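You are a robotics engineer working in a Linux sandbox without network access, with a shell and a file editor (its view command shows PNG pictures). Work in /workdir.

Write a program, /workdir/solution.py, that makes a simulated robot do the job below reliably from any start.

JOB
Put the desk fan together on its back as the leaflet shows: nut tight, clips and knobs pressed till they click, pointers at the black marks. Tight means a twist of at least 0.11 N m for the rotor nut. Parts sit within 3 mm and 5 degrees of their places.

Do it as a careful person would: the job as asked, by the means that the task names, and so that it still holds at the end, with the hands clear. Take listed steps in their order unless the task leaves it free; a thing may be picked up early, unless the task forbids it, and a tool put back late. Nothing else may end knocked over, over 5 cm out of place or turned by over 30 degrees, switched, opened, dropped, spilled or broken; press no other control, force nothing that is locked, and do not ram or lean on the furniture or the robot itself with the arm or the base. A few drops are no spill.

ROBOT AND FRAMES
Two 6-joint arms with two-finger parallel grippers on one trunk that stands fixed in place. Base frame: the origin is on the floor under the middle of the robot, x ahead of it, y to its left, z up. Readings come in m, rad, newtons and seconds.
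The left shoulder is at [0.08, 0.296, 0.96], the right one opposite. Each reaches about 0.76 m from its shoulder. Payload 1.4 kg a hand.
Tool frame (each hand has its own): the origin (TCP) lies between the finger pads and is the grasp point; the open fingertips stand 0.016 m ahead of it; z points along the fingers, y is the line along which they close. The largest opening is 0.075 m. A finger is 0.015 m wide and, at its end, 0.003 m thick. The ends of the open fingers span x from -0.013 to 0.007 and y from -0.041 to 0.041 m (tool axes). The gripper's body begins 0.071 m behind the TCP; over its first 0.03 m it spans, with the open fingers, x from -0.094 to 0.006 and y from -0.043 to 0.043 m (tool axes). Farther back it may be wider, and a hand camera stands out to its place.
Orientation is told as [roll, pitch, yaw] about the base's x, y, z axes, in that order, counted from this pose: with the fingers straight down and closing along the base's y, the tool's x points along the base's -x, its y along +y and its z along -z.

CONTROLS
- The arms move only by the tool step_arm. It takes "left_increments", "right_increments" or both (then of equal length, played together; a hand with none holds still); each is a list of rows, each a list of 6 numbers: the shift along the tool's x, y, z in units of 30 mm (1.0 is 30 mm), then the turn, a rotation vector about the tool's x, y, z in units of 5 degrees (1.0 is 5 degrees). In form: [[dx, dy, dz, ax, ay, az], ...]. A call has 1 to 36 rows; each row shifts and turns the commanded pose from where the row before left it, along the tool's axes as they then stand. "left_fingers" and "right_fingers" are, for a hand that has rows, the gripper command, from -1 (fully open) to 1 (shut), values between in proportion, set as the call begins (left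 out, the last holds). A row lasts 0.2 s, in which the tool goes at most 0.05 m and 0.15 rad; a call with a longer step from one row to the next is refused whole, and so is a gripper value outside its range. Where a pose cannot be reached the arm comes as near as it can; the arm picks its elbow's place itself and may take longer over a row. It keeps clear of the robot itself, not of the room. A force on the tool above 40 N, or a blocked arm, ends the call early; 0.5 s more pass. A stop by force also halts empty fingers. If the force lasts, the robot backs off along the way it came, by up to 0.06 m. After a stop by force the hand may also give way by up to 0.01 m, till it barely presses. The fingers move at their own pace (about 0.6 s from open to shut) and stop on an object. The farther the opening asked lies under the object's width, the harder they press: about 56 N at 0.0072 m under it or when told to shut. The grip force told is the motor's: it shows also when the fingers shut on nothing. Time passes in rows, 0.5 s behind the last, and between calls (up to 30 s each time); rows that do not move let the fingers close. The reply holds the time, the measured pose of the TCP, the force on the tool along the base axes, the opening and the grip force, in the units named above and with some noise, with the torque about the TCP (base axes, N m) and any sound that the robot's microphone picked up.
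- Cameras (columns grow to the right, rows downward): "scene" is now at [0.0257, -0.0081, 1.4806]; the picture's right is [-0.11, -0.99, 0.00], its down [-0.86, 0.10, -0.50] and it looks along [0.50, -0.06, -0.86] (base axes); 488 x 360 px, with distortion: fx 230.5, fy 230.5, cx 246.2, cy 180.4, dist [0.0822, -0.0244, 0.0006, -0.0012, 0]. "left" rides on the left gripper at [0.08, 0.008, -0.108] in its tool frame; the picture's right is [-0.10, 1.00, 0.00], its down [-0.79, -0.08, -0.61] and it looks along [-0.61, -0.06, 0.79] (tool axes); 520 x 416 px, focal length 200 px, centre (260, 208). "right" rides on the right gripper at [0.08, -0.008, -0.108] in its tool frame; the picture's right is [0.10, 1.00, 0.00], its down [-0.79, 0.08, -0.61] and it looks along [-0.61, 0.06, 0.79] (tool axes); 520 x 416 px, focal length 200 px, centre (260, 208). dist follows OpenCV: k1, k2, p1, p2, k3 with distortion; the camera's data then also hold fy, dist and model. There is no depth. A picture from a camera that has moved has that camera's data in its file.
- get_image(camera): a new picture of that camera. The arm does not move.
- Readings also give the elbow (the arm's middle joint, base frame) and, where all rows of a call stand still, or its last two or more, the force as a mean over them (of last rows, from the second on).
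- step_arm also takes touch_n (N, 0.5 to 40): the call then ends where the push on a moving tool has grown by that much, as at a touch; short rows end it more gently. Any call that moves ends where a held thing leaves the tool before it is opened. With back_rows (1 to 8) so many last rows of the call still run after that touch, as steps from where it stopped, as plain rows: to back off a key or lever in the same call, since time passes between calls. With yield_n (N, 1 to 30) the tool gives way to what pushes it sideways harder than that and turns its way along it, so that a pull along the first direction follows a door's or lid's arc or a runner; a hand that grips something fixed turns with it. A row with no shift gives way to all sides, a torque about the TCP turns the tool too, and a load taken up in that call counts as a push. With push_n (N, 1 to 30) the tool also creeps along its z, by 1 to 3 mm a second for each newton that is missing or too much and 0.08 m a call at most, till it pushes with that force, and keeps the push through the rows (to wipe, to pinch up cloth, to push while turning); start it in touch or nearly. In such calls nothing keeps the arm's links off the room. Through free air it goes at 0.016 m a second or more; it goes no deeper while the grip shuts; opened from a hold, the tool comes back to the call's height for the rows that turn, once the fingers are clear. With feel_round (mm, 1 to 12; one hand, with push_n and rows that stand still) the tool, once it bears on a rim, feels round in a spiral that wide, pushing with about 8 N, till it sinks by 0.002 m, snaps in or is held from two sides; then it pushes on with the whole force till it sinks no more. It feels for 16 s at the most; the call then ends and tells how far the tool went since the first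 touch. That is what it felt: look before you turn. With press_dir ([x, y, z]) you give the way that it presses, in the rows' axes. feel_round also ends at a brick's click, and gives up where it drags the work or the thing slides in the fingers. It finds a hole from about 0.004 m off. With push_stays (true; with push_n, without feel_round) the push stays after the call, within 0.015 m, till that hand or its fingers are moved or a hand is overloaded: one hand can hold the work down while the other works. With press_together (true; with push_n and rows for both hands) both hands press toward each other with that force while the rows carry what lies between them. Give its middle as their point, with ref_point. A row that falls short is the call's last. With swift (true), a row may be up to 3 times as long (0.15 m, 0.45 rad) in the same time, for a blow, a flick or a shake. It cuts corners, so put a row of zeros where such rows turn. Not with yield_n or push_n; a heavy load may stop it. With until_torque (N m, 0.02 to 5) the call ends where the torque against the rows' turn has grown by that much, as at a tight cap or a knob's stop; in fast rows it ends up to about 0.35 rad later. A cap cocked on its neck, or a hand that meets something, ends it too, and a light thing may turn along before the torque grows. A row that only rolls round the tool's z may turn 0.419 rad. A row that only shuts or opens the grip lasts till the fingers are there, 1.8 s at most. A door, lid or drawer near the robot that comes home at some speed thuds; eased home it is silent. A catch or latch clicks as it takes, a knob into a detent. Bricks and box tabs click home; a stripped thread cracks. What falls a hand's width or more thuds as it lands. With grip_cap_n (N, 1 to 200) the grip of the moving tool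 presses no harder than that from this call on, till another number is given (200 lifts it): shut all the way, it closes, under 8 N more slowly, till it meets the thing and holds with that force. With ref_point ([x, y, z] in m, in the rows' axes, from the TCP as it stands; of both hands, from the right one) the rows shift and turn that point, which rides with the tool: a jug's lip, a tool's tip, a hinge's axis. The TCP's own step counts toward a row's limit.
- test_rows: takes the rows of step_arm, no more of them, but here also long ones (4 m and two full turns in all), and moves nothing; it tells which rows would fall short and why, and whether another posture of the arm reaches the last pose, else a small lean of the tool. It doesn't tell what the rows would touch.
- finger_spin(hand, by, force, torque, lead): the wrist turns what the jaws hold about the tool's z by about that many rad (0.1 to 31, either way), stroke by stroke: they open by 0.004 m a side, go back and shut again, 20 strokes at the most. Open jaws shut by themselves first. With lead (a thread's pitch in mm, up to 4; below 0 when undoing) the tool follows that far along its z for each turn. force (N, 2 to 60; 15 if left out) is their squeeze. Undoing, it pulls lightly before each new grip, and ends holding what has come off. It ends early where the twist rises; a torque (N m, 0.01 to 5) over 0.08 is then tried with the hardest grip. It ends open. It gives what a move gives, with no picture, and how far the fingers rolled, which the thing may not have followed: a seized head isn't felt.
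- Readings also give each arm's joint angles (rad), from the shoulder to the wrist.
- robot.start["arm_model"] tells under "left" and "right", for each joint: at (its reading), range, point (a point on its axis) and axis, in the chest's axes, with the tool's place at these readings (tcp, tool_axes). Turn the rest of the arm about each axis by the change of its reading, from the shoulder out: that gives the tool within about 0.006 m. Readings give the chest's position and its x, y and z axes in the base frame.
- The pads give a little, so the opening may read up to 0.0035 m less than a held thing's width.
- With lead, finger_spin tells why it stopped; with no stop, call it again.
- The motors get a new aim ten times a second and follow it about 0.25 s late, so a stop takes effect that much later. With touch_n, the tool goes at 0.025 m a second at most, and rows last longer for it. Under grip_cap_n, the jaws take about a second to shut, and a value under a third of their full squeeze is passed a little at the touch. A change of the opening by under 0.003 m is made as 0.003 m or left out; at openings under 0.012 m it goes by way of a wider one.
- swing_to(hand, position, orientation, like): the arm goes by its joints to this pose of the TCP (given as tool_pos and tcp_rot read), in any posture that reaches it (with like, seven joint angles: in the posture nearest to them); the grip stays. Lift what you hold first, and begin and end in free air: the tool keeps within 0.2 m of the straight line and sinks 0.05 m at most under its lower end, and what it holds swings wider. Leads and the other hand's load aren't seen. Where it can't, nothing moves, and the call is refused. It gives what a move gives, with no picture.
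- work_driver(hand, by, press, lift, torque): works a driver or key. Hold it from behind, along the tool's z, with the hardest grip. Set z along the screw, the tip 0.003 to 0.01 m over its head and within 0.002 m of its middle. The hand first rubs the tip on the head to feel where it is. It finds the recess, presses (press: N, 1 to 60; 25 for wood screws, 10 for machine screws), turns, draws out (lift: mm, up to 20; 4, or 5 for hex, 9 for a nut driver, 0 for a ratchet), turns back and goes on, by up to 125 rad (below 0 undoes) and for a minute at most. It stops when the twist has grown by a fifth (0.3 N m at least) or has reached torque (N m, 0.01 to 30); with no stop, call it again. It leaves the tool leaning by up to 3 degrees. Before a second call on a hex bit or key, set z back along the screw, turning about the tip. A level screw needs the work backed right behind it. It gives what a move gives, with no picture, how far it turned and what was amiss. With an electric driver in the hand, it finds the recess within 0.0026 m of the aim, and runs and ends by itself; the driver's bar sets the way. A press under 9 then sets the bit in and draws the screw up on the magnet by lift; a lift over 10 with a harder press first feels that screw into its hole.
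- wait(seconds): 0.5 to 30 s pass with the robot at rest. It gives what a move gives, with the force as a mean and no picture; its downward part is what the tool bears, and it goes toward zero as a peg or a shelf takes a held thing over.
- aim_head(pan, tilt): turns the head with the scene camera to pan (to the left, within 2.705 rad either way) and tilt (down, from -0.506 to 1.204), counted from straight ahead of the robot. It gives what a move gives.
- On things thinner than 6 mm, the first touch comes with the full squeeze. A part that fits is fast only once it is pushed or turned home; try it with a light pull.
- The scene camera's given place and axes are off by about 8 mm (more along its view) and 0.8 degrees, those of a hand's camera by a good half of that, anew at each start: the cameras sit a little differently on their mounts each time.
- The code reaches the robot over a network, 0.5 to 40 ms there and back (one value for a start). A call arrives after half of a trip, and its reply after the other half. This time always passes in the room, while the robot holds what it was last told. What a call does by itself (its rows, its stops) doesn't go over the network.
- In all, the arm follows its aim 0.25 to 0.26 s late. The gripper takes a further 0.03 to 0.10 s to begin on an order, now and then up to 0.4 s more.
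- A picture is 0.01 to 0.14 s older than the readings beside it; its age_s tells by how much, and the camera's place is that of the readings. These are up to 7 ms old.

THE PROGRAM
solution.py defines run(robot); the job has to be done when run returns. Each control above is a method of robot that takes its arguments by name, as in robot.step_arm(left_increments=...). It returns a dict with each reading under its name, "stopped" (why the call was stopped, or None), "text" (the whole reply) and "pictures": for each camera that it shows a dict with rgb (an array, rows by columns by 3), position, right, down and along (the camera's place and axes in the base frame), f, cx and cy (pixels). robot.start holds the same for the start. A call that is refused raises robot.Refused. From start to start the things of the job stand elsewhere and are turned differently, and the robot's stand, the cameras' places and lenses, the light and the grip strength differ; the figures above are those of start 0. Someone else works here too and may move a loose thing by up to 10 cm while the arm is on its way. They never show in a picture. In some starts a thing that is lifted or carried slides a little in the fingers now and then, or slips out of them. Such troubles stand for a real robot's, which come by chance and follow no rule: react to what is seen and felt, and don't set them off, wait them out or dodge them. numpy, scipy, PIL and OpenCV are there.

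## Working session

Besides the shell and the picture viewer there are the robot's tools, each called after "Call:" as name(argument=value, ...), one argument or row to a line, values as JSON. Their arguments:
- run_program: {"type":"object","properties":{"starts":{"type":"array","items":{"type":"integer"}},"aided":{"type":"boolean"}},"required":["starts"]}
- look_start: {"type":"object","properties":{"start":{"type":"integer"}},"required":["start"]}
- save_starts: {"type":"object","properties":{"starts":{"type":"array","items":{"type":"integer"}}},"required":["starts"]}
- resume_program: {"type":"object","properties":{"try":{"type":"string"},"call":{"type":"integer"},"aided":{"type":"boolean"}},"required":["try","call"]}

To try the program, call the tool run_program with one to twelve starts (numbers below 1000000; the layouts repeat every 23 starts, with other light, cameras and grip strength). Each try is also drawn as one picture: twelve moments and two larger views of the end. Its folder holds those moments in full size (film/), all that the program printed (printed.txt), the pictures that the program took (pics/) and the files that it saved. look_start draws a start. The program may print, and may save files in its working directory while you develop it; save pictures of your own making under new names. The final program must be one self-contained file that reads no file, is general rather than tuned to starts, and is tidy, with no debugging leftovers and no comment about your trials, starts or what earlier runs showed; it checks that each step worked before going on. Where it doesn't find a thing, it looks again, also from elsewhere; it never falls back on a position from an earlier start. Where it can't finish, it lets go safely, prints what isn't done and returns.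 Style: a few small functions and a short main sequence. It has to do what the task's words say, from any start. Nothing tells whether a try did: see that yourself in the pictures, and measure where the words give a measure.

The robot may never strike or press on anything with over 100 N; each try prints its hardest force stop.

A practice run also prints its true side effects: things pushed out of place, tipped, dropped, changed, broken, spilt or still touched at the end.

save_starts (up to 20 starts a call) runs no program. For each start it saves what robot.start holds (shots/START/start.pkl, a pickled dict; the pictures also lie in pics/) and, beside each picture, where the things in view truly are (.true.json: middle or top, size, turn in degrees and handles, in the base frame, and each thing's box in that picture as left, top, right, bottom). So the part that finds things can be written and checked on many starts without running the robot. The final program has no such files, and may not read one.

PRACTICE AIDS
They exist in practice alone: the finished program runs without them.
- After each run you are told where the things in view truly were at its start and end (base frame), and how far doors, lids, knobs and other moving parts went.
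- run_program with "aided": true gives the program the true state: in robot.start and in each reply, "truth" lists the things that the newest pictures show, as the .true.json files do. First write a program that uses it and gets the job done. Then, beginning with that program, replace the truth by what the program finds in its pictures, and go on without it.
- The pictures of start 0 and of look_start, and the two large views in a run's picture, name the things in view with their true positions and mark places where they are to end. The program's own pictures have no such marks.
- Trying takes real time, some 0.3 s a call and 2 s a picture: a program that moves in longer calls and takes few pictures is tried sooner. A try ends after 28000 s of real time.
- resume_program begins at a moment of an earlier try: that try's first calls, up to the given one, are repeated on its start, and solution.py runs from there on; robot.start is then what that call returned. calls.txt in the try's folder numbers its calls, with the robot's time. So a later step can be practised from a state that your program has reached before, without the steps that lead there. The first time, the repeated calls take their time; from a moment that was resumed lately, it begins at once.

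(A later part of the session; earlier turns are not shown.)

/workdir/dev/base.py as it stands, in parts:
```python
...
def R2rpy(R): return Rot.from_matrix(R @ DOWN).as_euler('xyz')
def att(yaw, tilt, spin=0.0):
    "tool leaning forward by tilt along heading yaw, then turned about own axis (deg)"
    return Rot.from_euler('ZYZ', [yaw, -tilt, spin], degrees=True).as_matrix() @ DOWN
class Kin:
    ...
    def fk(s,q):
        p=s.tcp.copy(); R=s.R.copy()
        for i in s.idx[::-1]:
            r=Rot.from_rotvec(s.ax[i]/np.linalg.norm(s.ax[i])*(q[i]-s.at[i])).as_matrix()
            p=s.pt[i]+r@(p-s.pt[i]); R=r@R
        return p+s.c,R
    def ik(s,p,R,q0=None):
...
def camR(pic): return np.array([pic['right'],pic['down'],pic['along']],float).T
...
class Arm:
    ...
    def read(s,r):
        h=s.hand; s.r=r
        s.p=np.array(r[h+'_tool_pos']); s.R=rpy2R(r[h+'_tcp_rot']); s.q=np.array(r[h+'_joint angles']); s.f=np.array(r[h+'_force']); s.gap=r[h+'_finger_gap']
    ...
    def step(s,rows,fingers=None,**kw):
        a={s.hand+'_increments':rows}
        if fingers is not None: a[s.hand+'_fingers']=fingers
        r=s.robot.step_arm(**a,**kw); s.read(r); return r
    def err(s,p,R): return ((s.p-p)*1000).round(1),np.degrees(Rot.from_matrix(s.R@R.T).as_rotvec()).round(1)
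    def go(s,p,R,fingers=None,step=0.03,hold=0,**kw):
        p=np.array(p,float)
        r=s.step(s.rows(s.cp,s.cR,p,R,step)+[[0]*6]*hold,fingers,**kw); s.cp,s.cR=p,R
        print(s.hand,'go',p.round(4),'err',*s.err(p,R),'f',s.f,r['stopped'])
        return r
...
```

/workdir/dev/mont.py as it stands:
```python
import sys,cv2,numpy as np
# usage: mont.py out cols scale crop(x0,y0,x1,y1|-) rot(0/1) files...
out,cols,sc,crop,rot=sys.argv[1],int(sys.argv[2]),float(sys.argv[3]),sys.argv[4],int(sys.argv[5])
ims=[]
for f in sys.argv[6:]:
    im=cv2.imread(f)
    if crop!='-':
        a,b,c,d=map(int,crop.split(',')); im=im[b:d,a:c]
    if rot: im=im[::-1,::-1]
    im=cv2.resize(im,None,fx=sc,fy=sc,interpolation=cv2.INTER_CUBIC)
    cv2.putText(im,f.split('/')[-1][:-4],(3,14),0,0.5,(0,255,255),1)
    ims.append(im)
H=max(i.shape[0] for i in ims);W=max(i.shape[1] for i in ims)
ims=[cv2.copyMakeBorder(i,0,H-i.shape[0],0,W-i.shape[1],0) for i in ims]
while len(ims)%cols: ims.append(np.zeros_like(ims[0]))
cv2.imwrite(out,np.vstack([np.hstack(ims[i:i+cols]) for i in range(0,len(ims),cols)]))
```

```bash
cd /workdir
cat > /tmp/ov.py <<'E'
import sys; sys.path.insert(0,'/workdir/dev')
from base import *
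def circ(c,r,n=80):
    a=np.linspace(0,2*np.pi,n); return np.c_[c[0]+r*np.cos(a),c[1]+r*np.sin(a),np.full(n,c[2])]
ims=[]
for f,yc in [('runs/003_start0/case2',.05),('runs/004_start2/left02',0),('runs/004_start2/right02',0),('runs/004_start2/right10',0)]:
    r=pickle.load(open(f+'.pkl','rb')); pic=list(r['pictures'].values())[0]
    S=2
    im=cv2.resize(pic['rgb'][:290,:,::-1],None,fx=S,fy=S,interpolation=cv2.INTER_CUBIC)
    z=0.818
    cs=[circ((0,0,z),.087),circ((.125,.045,z),.018),circ((.125,-.045,z),.018),circ((0,0,.80),.003)]+[circ((a,b,.824),.003) for a in(-.07,.07) for b in (-.07,.07)]
    for c in cs:
        X=(c+[.57,yc,0]-pic['position'])@camR(pic); X=X[X[:,2]>0.01]
        uv=X[:,:2]/X[:,2:]*pic['f']+[pic['cx'],pic['cy']]
        cv2.polylines(im,[(uv*S).astype(np.int32)],False,(0,0,255),1)
    ims.append(im[::-1,::-1])
cv2.imwrite('v/a.png',np.vstack([np.hstack(ims[:2]),np.hstack(ims[2:])]))
E
python3 /tmp/ov.py
```

```text
(no output)
```

View /workdir/v/a.png

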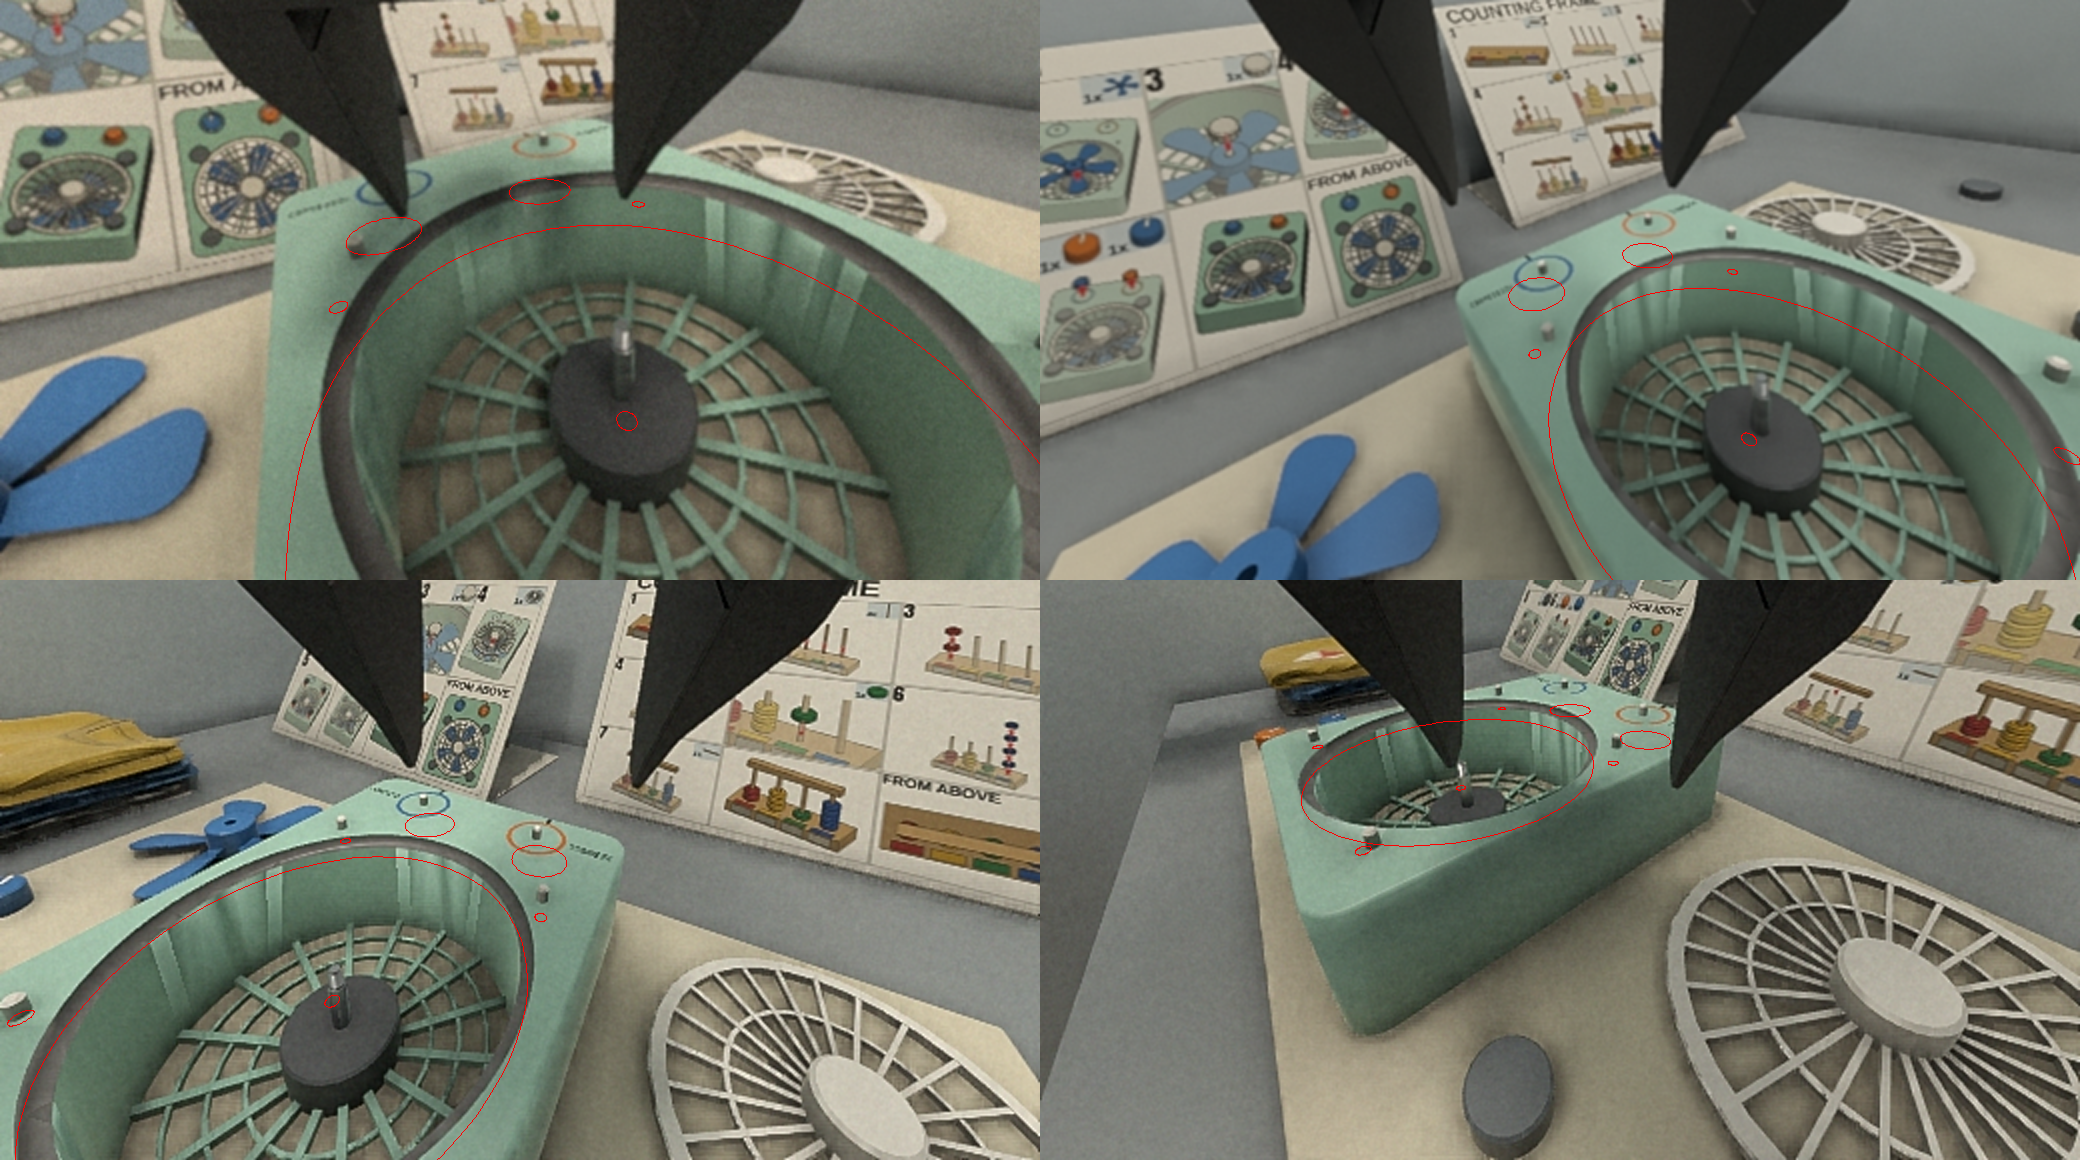

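```bash
cd /workdir; cat > dev/log.py <<'E'
class Logged:
    def __init__(s,robot):
        s._r=robot; s.start=robot.start; s.Refused=robot.Refused; s._f=open('log.pkl','wb'); s.n=0
        pickle.dump(('start',{},robot.start,None),s._f)
    def __getattr__(s,name):
        f=getattr(s._r,name)
        def g(*a,**k):
            r=f(*a,**k); s.n+=1
            pickle.dump((name,k,r,getattr(s,'_tag',None)),s._f); s._f.flush(); s._tag=None
            return r
        return g
    _tag=None
E
cat > dev/e4.py <<'E'
def run(robot):
    robot=Logged(robot); rng=np.random.default_rng(0)
    for h,sg in (('left',1),('right',-1)):
        A=Arm(robot,h)
        A.go([0.45,sg*0.25,0.95],att(0,10))
        for p,yaw,t in [([0.55,0.05*sg,0.87],-27*sg,25),([0.49,0.07*sg,0.87],-45*sg,5)]:
            p=np.array(p);R=att(yaw,t)
            for i in range(22):
                if i%3==0: d=rng.normal(size=3)*0.004; w=rng.normal(size=3)*0.012
                pp=p+d*(i%3+1)/1.5; RR=Rot.from_rotvec(w*(i%3+1)/1.5).as_matrix()@R
                if A.kin.ik(pp,RR,A.q)[1]>1e-4: print('skip'); continue
                robot._tag=(h,pp,RR); A.go(pp,RR,hold=2)
                robot.get_image(camera=h)
            for i in range(3):
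                A.step([[0.2,0.2,0,0,0,0]])
                r=robot.swing_to(hand=h,position=list(p),orientation=list(R2rpy(R))); A.read(r); A.cp,A.cR=p,R; print('swing',*A.err(p,R),r['t'],r['text'][:80].replace('\n',' '))
                robot._tag=(h,p,R); A.go(p,R,hold=3)
        A.go([0.45,sg*0.25,0.95],att(0,10))
        A.go([0.35,sg*0.3,1.0],att(0,0))
E
cat dev/base.py dev/log.py dev/e4.py > solution.py
```

```text
(no output)
```

Call:
run_program(
  starts=[5],
)

```text
start 5: the program ran to its end; ended at 138 s after 196 calls; force stops 0; side effects: none; picture: runs/007_start5/film.png
truly, at the start (base frame, m): fan rotor middle [0.649, 0.211, 0.76], turned -90.0 degrees; front grille middle [0.645, -0.22, 0.758], turned -90.0 degrees; rotor nut middle [0.535, 0.15, 0.755], turned 180.0 degrees; grille clip middle [0.51, -0.15, 0.754], turned 180.0 degrees; grille clip middle [0.495, -0.215, 0.754], turned 180.0 degrees; grille clip middle [0.488, -0.294, 0.754], turned 37.0 degrees; grille clip middle [0.49, 0.21, 0.754], turned 180.0 degrees; speed knob middle [0.535, 0.275, 0.756], turned -55.0 degrees; timer knob middle [0.474, 0.311, 0.756], turned -73.0 degrees; room door lever middle [0.338, -0.684, 1.021], turned to -0.0 degrees (shut 0.0, open 40.0); yellow t-shirt middle [0.593, 0.46, 0.792], its own corners (two of the hem, then the upper outer ends) [[0.704, 0.485, 0.795], [0.701, 0.41, 0.789], [0.621, 0.393, 0.791], [0.624, 0.523, 0.792]], the middle of its top edge [0.705, 0.462, 0.791], 27% lying open; folded t-shirt middle [0.613, 0.452, 0.771], turned -89.0 degrees
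truly, at the end (base frame, m): fan rotor middle [0.649, 0.211, 0.76], turned -90.0 degrees; front grille middle [0.645, -0.22, 0.758], turned -90.0 degrees; rotor nut middle [0.535, 0.15, 0.755], turned 180.0 degrees; grille clip middle [0.51, -0.15, 0.754], turned 180.0 degrees; grille clip middle [0.495, -0.215, 0.754], turned 180.0 degrees; grille clip middle [0.488, -0.294, 0.754], turned 37.0 degrees; grille clip middle [0.49, 0.21, 0.754], turned 180.0 degrees; speed knob middle [0.535, 0.275, 0.756], turned -55.0 degrees; timer knob middle [0.474, 0.311, 0.756], turned -73.0 degrees; yellow t-shirt middle [0.593, 0.46, 0.792], its own corners (two of the hem, then the upper outer ends) [[0.704, 0.485, 0.795], [0.701, 0.41, 0.789], [0.621, 0.393, 0.791], [0.624, 0.523, 0.792]], the middle of its top edge [0.705, 0.462, 0.791], 27% lying open; folded t-shirt middle [0.613, 0.452, 0.771], turned -89.0 degrees; folded t-shirt middle [0.611, 0.455, 0.75], turned -91.0 degrees
truly, parts that move: room door lever turns from 0 (shut) to 40 (open) degrees: -0 at the start, -0 to -0 on the way, -0 at the end
] f [-4.  -2.2 -0.2] None
right go [ 0.4909 -0.071   0.8649] err [ 2.2 -1.   3.2] [ 0.2 -0.7 -0.7] f [1.4 0.6 0.7] None
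right go [ 0.4917 -0.0719  0.8599] err [-2.2 -2.7 -7.9] [-0.6  1.3 -0.8] f [6.2 2.1 0.7] None
right go [ 0.4926 -0.0729  0.8548] err [-2.1 -1.5 -7.9] [-0.4  1.1 -0.7] f [ 8.4  5.  -0.4] None
right go [ 0.4892 -0.0698  0.8677] err [ 2.4 -1.8  2.3] [ 0.1 -0.5 -0.1] f [-6.6 -4.3 -1.7] None
right go [ 0.4885 -0.0696  0.8655] err [ 1.6 -1.9 -0.6] [0.1 0.1 0.1] f [-3.  -2.7 -1.4] None
right go [ 0.4877 -0.0693  0.8632] err [ 2.6 -1.5  2.9] [ 0.3 -0.2  0.3] f [-1.3 -1.2  0.3] None
right go [ 0.4908 -0.0703  0.8668] err [22.1 11.2  1.7] [ 3.2 -5.1 -0.6] f [-3.9 -1.7 -1.1] None
skip
skip
right go [ 0.4886 -0.0706  0.8748] err [ 11.1   3.8 -12.8] [ 0.5 -1.4 -0.1] f [ 5.1  3.  -0.6] None
right go [ 0.4872 -0.0713  0.8797] err [11.1  4.4 -1.4] [ 1.1 -2.5  0.3] f [-4.8 -3.6 -1.7] None
right go [ 0.4858 -0.0719  0.8845] err [15.2  6.9 -1.7] [ 1.7 -3.2  0.2] f [ 2.3  1.2 -0.8] None
skip
skip
skip
right go [ 0.4916 -0.0704  0.8661] err [ -1.8  -2.  -10.8] [-0.9  1.2 -0.4] f [9.6 6.  0.3] None
right go [ 0.4933 -0.0708  0.8621] err [-2.1 -1.5 -7.3] [-0.9  1.1 -0.3] f [8.6 4.9 0.8] None
right go [ 0.4949 -0.0712  0.8582] err [-2.4 -0.8 -7.5] [-0.8  0.9 -0.2] f [5.3 3.4 0.4] None
right go [ 0.4895 -0.0728  0.8716] err [1.5 1.1 7.9] [ 0.5 -1.2 -0.4] f [-8.3 -4.6 -1.7] None
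right go [ 0.4889 -0.0756  0.8733] err [0.7 1.2 3.1] [ 0.3 -0.4 -0.4] f [2.  1.7 0.7] None
right go [ 0.4884 -0.0783  0.8749] err [-2.9  0.5 -7.3] [-0.6  1.1 -0.2] f [ 6.5  3.8 -0.1] None
right go [ 0.4887 -0.0663  0.8709] err [ 3.3 -1.8  6.2] [ 0.8 -0.9 -0.2] f [-5.3 -2.7 -0.3] None
swing [2.  4.5 5.7] [ 0.5 -1.3 -0.1] 127.4 t: 127.4 left_tool_pos: [0.3508, 0.3004, 0.9987] left_tcp_rot: [0.004, 0.0, 0.00
right go [ 0.49 -0.07  0.87] err [-0.7  3.   2.8] [-0.  -0.6 -0.1] f [-6.3 -3.3 -1.8] None
swing [-0.5  2.8  4.9] [ 0.1 -0.8 -0.1] 130.3 t: 130.3 left_tool_pos: [0.3507, 0.3004, 0.9987] left_tcp_rot: [0.004, 0.0, 0.00
right go [ 0.49 -0.07  0.87] err [-0.2  3.2  6.5] [ 0.3 -1.  -0.1] f [-7.7 -4.  -1.1] None
swing [1.2 3.4 8.1] [ 0.5 -1.3 -0.1] 133.2 t: 133.2 left_tool_pos: [0.3507, 0.3004, 0.9987] left_tcp_rot: [0.002, 0.0, 0.00
right go [ 0.49 -0.07  0.87] err [0.5 3.1 7.7] [ 0.4 -1.2 -0.1] f [-7.6 -3.7 -1.3] None
right go [ 0.45 -0.25  0.95] err [ 1.9  1.3 -3. ] [0.3 0.4 1. ] f [3.6 1.3 0.5] None
right go [ 0.35 -0.3   1.  ] err [ 2.2 -0.6 -1.6] [-0.5  0.2 -0.3] f [-1.2 -0.2 -0.9] None
```

```bash
cd /workdir; cat > dev/rd.py <<'E'
import pickle
def load(f):
    out=[]
    with open(f,'rb') as h:
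        while True:
            try: out.append(pickle.load(h))
            except EOFError: return out
E
cat > /tmp/k.py <<'E'
import sys; sys.path.insert(0,'/workdir/dev')
from base import *; from rd import load
import matplotlib
E
python3 -c "import matplotlib; print(matplotlib.__version__)"; cat > /tmp/k.py <<'E'
import sys; sys.path.insert(0,'/workdir/dev')
from base import *; from rd import load
np.set_printoptions(linewidth=200,suppress=True)
L=load('runs/007_start5/log.pkl'); st=L[0][2]
K={h:Kin(st,h) for h in('left','right')}
prev=None;D={'left':[],'right':[]}
for n,k,r,tag in L:
    if not tag: continue
    h,p,R=tag; kin=K[h]; q=np.array(r[h+'_joint angles']); qc,e=kin.ik(p,R,q)
    pf,Rf=kin.fk(q)
    J=[]
    for i in kin.idx:
        d=q.copy();d[i]+=1e-5;a,b=kin.fk(d);J.append(np.r_[(a-pf),Rot.from_matrix(b@Rf.T).as_rotvec()]/1e-5)
    tau=np.array(J)@np.r_[r[h+'_force'],r[h+'_moment']]
    dq=(q-prev)[kin.idx] if prev is not None else 0*q[kin.idx]; prev=q
    D[h].append(np.r_[(qc-q)[kin.idx],tau,dq])
    if h=='left': print('move',(dq*1000).round().astype(int),'lag',((qc-q)[kin.idx]*1000).round().astype(int),'tau',tau.round(2),'fkerr',((pf-r[h+'_tool_pos'])*1000).round(1))
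for h in D:
    d=np.array(D[h]); d=d[np.abs(d[:,:6]).max(1)<0.035]
    for j in range(6):
        c=np.polyfit(d[:,j],d[:,6+j],1); print(h,j,c.round(2),np.std(d[:,6+j]-np.polyval(c,d[:,j])).round(2),np.percentile(d[:,j]*1000,[5,50,95]).round(1))
E
python3 /tmp/k.py
```

```text
move [0 0 0 0 0 0] lag [  4  16 -12   6  -8 -13] tau [-0.08  1.05  2.01  1.76  0.03  0.03] fkerr [0.2 0.1 0.1]
move [  2   2 -12   5   0   0] lag [  3  11  -1   1  -4 -10] tau [ 0.27  0.98  1.86  1.63 -0.07  0.09] fkerr [ 0.  -0.7  0.8]
move [ 0  0 -2  4  2  0] lag [ 5  9 -1 -2 -1 -8] tau [ 0.38  0.93  1.77  1.57 -0.1   0.05] fkerr [0.3 0.2 0.7]
move [ -5   4  25 -32 -18 -11] lag [ -4  12 -10   9  -6 -10] tau [ 0.47 -0.11 -0.28 -0.24 -0.11  0.07] fkerr [-0.  -0.4 -0. ]
move [-10   3  12 -17  -8  -8] lag [ -3   9 -12   7  -8  -7] tau [-0.17  0.37  0.49  0.37  0.07  0.02] fkerr [-0.6 -0.4 -0.1]
move [-9  0  2 -5 -9 -7] lag [ -4   9  -5  -6 -10  -5] tau [ 0.36  0.38  0.83  0.77 -0.06  0.05] fkerr [-0.3 -0.2 -0.5]
move [22 -9 57 -2 16  5] lag [  8 -22  -3  -3   3   9] tau [-0.59 -0.49 -1.59 -1.51  0.18 -0.09] fkerr [0.1 0.3 0.9]
move [  7 -40  70 -44   0   3] lag [  6 -17   6 -10   2  10] tau [-0.51 -0.61 -1.55 -1.34  0.13 -0.13] fkerr [0.3 0.5 0.7]
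move [  6 -28  72 -45  -2   4] lag [  6 -21   6 -12   2  10] tau [-0.04 -0.81 -1.78 -1.45 -0.   -0.05] fkerr [-0.4  0.1  0.4]
move [  -7   75 -229  133   10   -4] lag [-5 10 -1  6  8 -2] tau [-0.42  0.28  0.23  0.1   0.08 -0.06] fkerr [-0.1 -0.7  0.4]
move [-4  0  0  1 14 -1] lag [-3  8  3  2  6 -5] tau [-0.09 -0.22  0.31  0.47  0.01  0.03] fkerr [-0.4 -0.2  0.6]
move [-3  2  4  0 14 -2] lag [-1  5  3  0  4 -7] tau [-0.17 -0.24 -0.04  0.08  0.02  0.03] fkerr [-0.4  0.1 -0.2]
move [  1   0   0  -5 -26   2] lag [ -1  13  -6  -1 -10   3] tau [-0.1   0.2   0.48  0.47  0.05 -0.01] fkerr [-0.1 -0.  -0. ]
move [-3  4  0 -3 -7  0] lag [ -2  12  -3 -11  -9   4] tau [ 0.16  1.13  2.02  1.75 -0.03  0.03] fkerr [-0.3  0.4 -0.9]
move [ -5   3  -2 -23  -7   0] lag [-1 13  2 -1 -7  4] tau [ 0.3  -0.63 -0.5  -0.22 -0.06  0.01] fkerr [0.  0.1 0.1]
move [ 7  0  7 24 11  1] lag [ 8 -6  2 10  4  8] tau [-0.12 -0.25 -0.56 -0.52  0.02 -0.06] fkerr [-0.1  0.2 -0.3]
move [ 7 -2 19  7  3  7] lag [  6 -12  -1  -1   7   6] tau [-0.32  0.63  0.24 -0.11  0.09 -0.04] fkerr [-0.1 -0.   0.2]
move [ 3 -3 18 -5  2  2] lag [  7 -17  -4   0  10  10] tau [-0.12 -0.24 -1.39 -1.46 -0.   -0.04] fkerr [-0.5  0.  -0.2]
move [ -2  -2 -18   0  10   0] lag [  3  -5 -14   4   5   5] tau [ 0.1   0.28  0.52  0.45 -0.05 -0.06] fkerr [-0.1 -0.2 -0.2]
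move [ 6 -2 -2 -2 23  9] lag [  5 -16   5  -1   5   8] tau [-0.   -0.62 -1.63 -1.56 -0.04 -0.03] fkerr [ 0.3 -0.4  0.7]
move [  8 -12  23  -5  17  10] lag [  5 -17  -2  -2  10   9] tau [-0.3   0.8   0.78  0.43  0.07 -0.05] fkerr [ 0.2 -0.4  0.4]
move [-21  18 -82  32 -57 -12] lag [ -6  35 -33  27  -4  -4] tau [ 0.29  0.89  1.82  1.67 -0.07  0.04] fkerr [-0.2  0.  -0.3]
move [ -5   1  37 -14   0  -7] lag [ 8  4 -9  1  0 -7] tau [ 0.26  0.78  1.2   0.97 -0.08  0.03] fkerr [-0.2  0.2  0.2]
move [ 2 -5  0 -7  0 -5] lag [ 6  9 -9  8  0 -2] tau [-0.03  0.21  0.75  0.76 -0.02 -0.  ] fkerr [-0.8 -0.1 -0.7]
move [ 0 -3  3  0 -2 -2] lag [  6  12 -12   8   2   0] tau [ 0.08  0.98  1.71  1.45 -0.01 -0.02] fkerr [-0.3  0.1  0.2]
move [  26  216 -487  466  -30 -276] lag [  2  29  -5 138  -1  -8] tau [-0.29  0.89  1.22  1.23  0.04  0.11] fkerr [-0.  -0.1  0.5]
move [ 19 -17 171  63  14   2] lag [  1 -51  15 -20   3  -4] tau [ 0.58 -1.2  -2.57 -2.9  -0.16 -0.1 ] fkerr [-0.1  0.3 -0.2]
move [  4 -79  87 -58   2   0] lag [  2 -20  15  -7  11  -5] tau [-0.4  -1.33 -2.24 -2.17  0.14 -0.13] fkerr [-0.1 -0.6 -0.3]
move [  5 -35  72 -30  14   0] lag [  2 -26  15 -15   6  -6] tau [-0.05 -0.52 -1.42 -1.53  0.02 -0.07] fkerr [0.2 0.1 0.5]
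move [  -3  152 -375   47  -17    0] lag [ -5   7  27 134 -10   0] tau [-0.33  0.37  0.71  0.86  0.16  0.03] fkerr [ 0.1 -0.2 -0.1]
move [-21  -2 105  18 -18  -4] lag [ -4 -15 -20  73  -4  -7] tau [-0.23  0.1  -0.43 -0.85  0.04 -0.  ] fkerr [-0.1 -0.4  0.2]
move [-14 -26 -35 -25 -10  -6] lag [ -5  25 -20 112 -10 -10] tau [ 0.31  1.16  1.35  1.2  -0.16  0.15] fkerr [-0.   0.   0.6]
move [-14  21 -30  -3 -16  -6] lag [ -6  27 -43 139 -11 -12] tau [-0.02 -0.2  -0.65 -1.02  0.06 -0.  ] fkerr [-0.5 -0.4 -0.3]
move [31  5  2 -5 26 12] lag [  6  19 -38 151   7   7] tau [-0.38  0.68  0.63  0.4   0.07 -0.  ] fkerr [-0.2 -0.1  0. ]
move [ -3 -36 153  57   2  -6] lag [  2 -39  13 -10   6 -11] tau [-0.06 -0.84 -2.38 -2.94  0.02 -0.13] fkerr [-0.2  0.1  0.1]
move [ -4 -53  68 -35   0 -18] lag [ -4 -24  18 -14   2 -11] tau [ 0.06 -1.47 -2.23 -2.11 -0.03 -0.08] fkerr [ 0.3 -0.3  0.7]
move [-10 -43  84 -49  -2 -24] lag [ -4 -14  -6   4  -1  -6] tau [ 0.37 -1.11 -1.75 -1.58 -0.08 -0.04] fkerr [-0.  -0.7 -0.3]
move [  24   31 -105   56   18   61] lag [  5  28 -40  26   8   4] tau [-0.23  1.5   2.48  2.49  0.03  0.03] fkerr [ 0.2 -0.3  0. ]
move [  5   0  49 -12  15  14] lag [  4 -11 -19   7   7   6] tau [ 0.28 -0.9  -1.77 -1.84 -0.11 -0.15] fkerr [0.3 0.  0.1]
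move [  2 -21  35 -10   7  12] lag [  5 -23   3  -7  13  10] tau [ 0.04 -0.73 -1.43 -1.44 -0.01 -0.1 ] fkerr [-0.3  0.3 -0. ]
move [ -9  30 -99  31 -28 -30] lag [ -5  25 -26  12  -5  -8] tau [0.02 0.44 0.85 0.94 0.01 0.08] fkerr [ 0.1  0.3 -0.4]
move [ -3  40 -95   2   0 -10] lag [  6  28 -21  57   1   2] tau [-0.27  1.58  2.17  2.14  0.08  0.12] fkerr [-0.1 -0.4  0.4]
move [ 0 -5 11  5  0 -5] lag [  6  33 -32  52   1   7] tau [ 0.27  1.34  2.12  2.22 -0.1   0.14] fkerr [-0.3  0.2 -0.5]
move [ 2 -2 -2 -2  0  0] lag [  4  35 -30  54   1   7] tau [-0.28  0.8   1.78  2.12  0.1   0.08] fkerr [-0.1 -0.9 -0. ]
left 0 [-18.64   0.03] 0.26 [-5.2  3.4  7.7]
left 1 [31.55  0.04] 0.54 [-23.6   4.6  19.7]
left 2 [-68.94  -0.32] 1.14 [-22.3  -2.7  15.1]
left 3 [66.89 -0.15] 1.12 [-12.6  -0.2  10.8]
left 4 [ 3.37 -0.  ] 0.07 [-9.2  1.8 10.6]
left 5 [-4.8  -0.02] 0.05 [-10.7  -1.7  10.2]
right 0 [-34.31  -0.05] 0.23 [-7.4  0.7  6.7]
right 1 [36.89  0.04] 0.53 [-26.    5.1  25. ]
right 2 [-91.54  -0.27] 1.05 [-26.3  -1.6  18.4]
right 3 [113.99  -0.11] 0.88 [-16.2  -1.2  16.2]
right 4 [0.93 0.01] 0.09 [-8.1 -0.1  8.5]
right 5 [-2.76 -0.  ] 0.06 [-11.1  -5.3   5.3]Traceback (most recent call last):
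  File "<string>", line 1, in <module>
    import matplotlib; print(matplotlib.__version__)
    ^^^^^^^^^^^^^^^^^
ModuleNotFoundError: No module named 'matplotlib'
```

```bash
cd /workdir; cat > /tmp/k.py <<'E'
import sys; sys.path.insert(0,'/workdir/dev')
from base import *
import json
np.set_printoptions(linewidth=200,suppress=True)
ims=[]
for s in range(20):
    st=pickle.load(open(f'shots/{s}/start.pkl','rb'))
    for c in ['left','right']:
        ims.append(cv2.resize(st['pictures'][c]['rgb'][60:330],None,fx=0.45,fy=0.45,interpolation=cv2.INTER_AREA)[::-1,::-1])
g=np.vstack([np.hstack(ims[i*8:i*8+8]) for i in range(5)])
cv2.imwrite('v/a.png',g[:,:,::-1])
E
python3 /tmp/k.py
```

```text
(no output)
```

View /workdir/v/a.png

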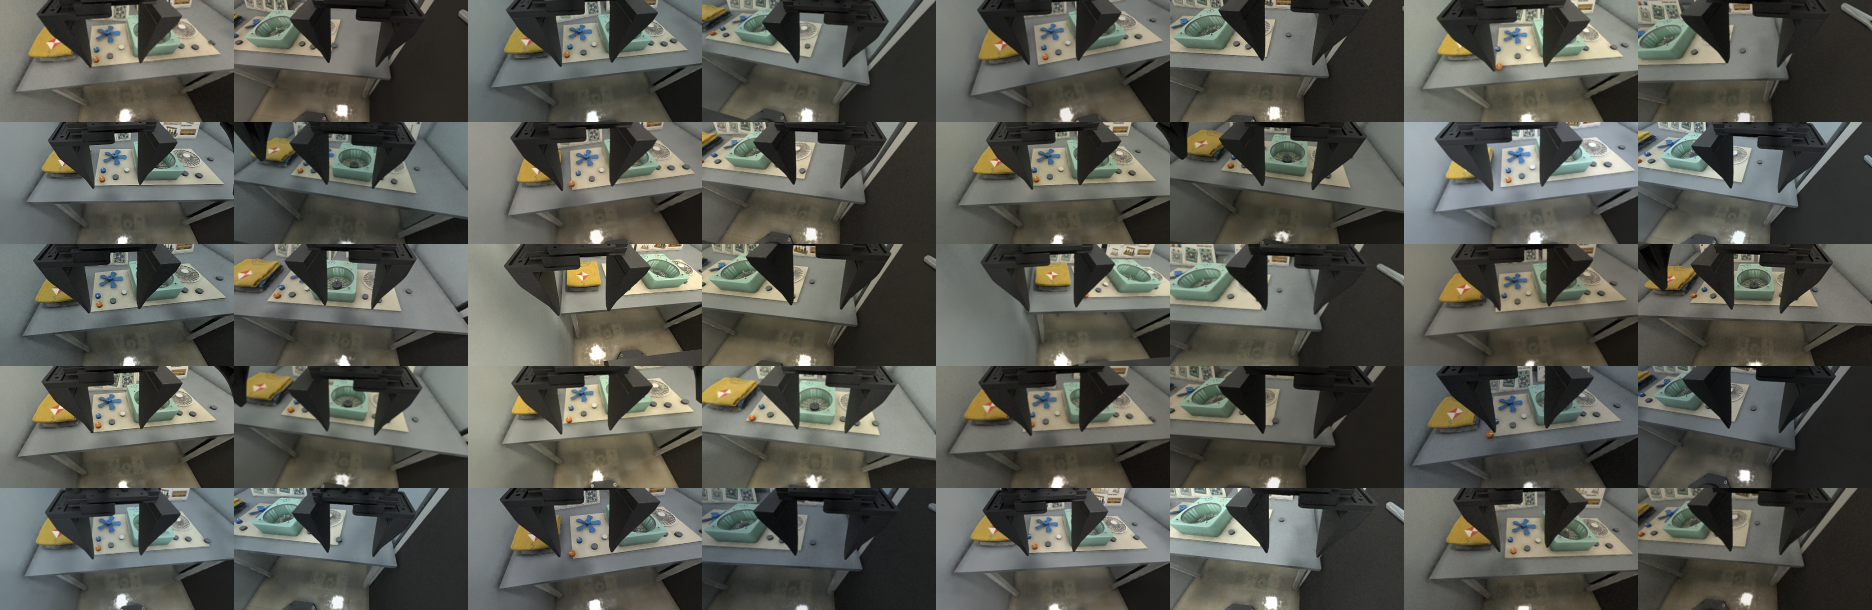

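```bash
cd /workdir; cat > /tmp/k.py <<'E'
import sys; sys.path.insert(0,'/workdir/dev')
from base import *; from rd import load
import glob
np.set_printoptions(linewidth=200,suppress=True)
def hist(rgb):
    a=cv2.GaussianBlur(rgb.astype(np.float32),(0,0),1.5)+1
    m=(a.min(2)>45)&(a.max(2)<245)
    u=np.log(a[...,0]/a[...,1])[m];v=np.log(a[...,2]/a[...,1])[m]
    H=np.histogram2d(v,u,bins=150,range=[[-.6,.6],[-.6,.6]])[0]
    H=np.log1p(H); H=(H/H.max()*255).astype(np.uint8); H=cv2.applyColorMap(H,cv2.COLORMAP_INFERNO); H[75,::3]=255;H[::3,75]=255
    return H
ims=[]
for f in ['003_start0/case2','003_start0/grille0','003_start0/knobs0','003_start0/clip','004_start2/left00','004_start2/left05','004_start2/left08','004_start2/right00','004_start2/right09','004_start2/scene0']:
    ims.append(hist(list(pickle.load(open('runs/'+f+'.pkl','rb'))['pictures'].values())[0]['rgb']))
for s in range(10):
    st=pickle.load(open(f'shots/{s}/start.pkl','rb'))
    ims.append(hist(st['pictures']['scene']['rgb']))
for s in range(10):
    st=pickle.load(open(f'shots/{s}/start.pkl','rb'))
    ims.append(hist(st['pictures']['left']['rgb']))
cv2.imwrite('v/a.png',np.vstack([np.hstack(ims[i:i+10]) for i in range(0,30,10)]))
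r=pickle.load(open('runs/003_start0/case1.pkl','rb'))['pictures']['left']['rgb']
r2=pickle.load(open('runs/004_start2/right02.pkl','rb'))['pictures']['right']['rgb']
r3=pickle.load(open('runs/004_start2/left05.pkl','rb'))['pictures']['left']['rgb']
cv2.imwrite('v/b.png',np.hstack([cv2.resize(x[::-1,::-1,::-1],None,fx=5,fy=5,interpolation=cv2.INTER_NEAREST) for x in (r[15:145,280:410],r2[70:200,215:345],r3[90:220,240:370])]))
E
python3 /tmp/k.py
```

```text
(no output)
```

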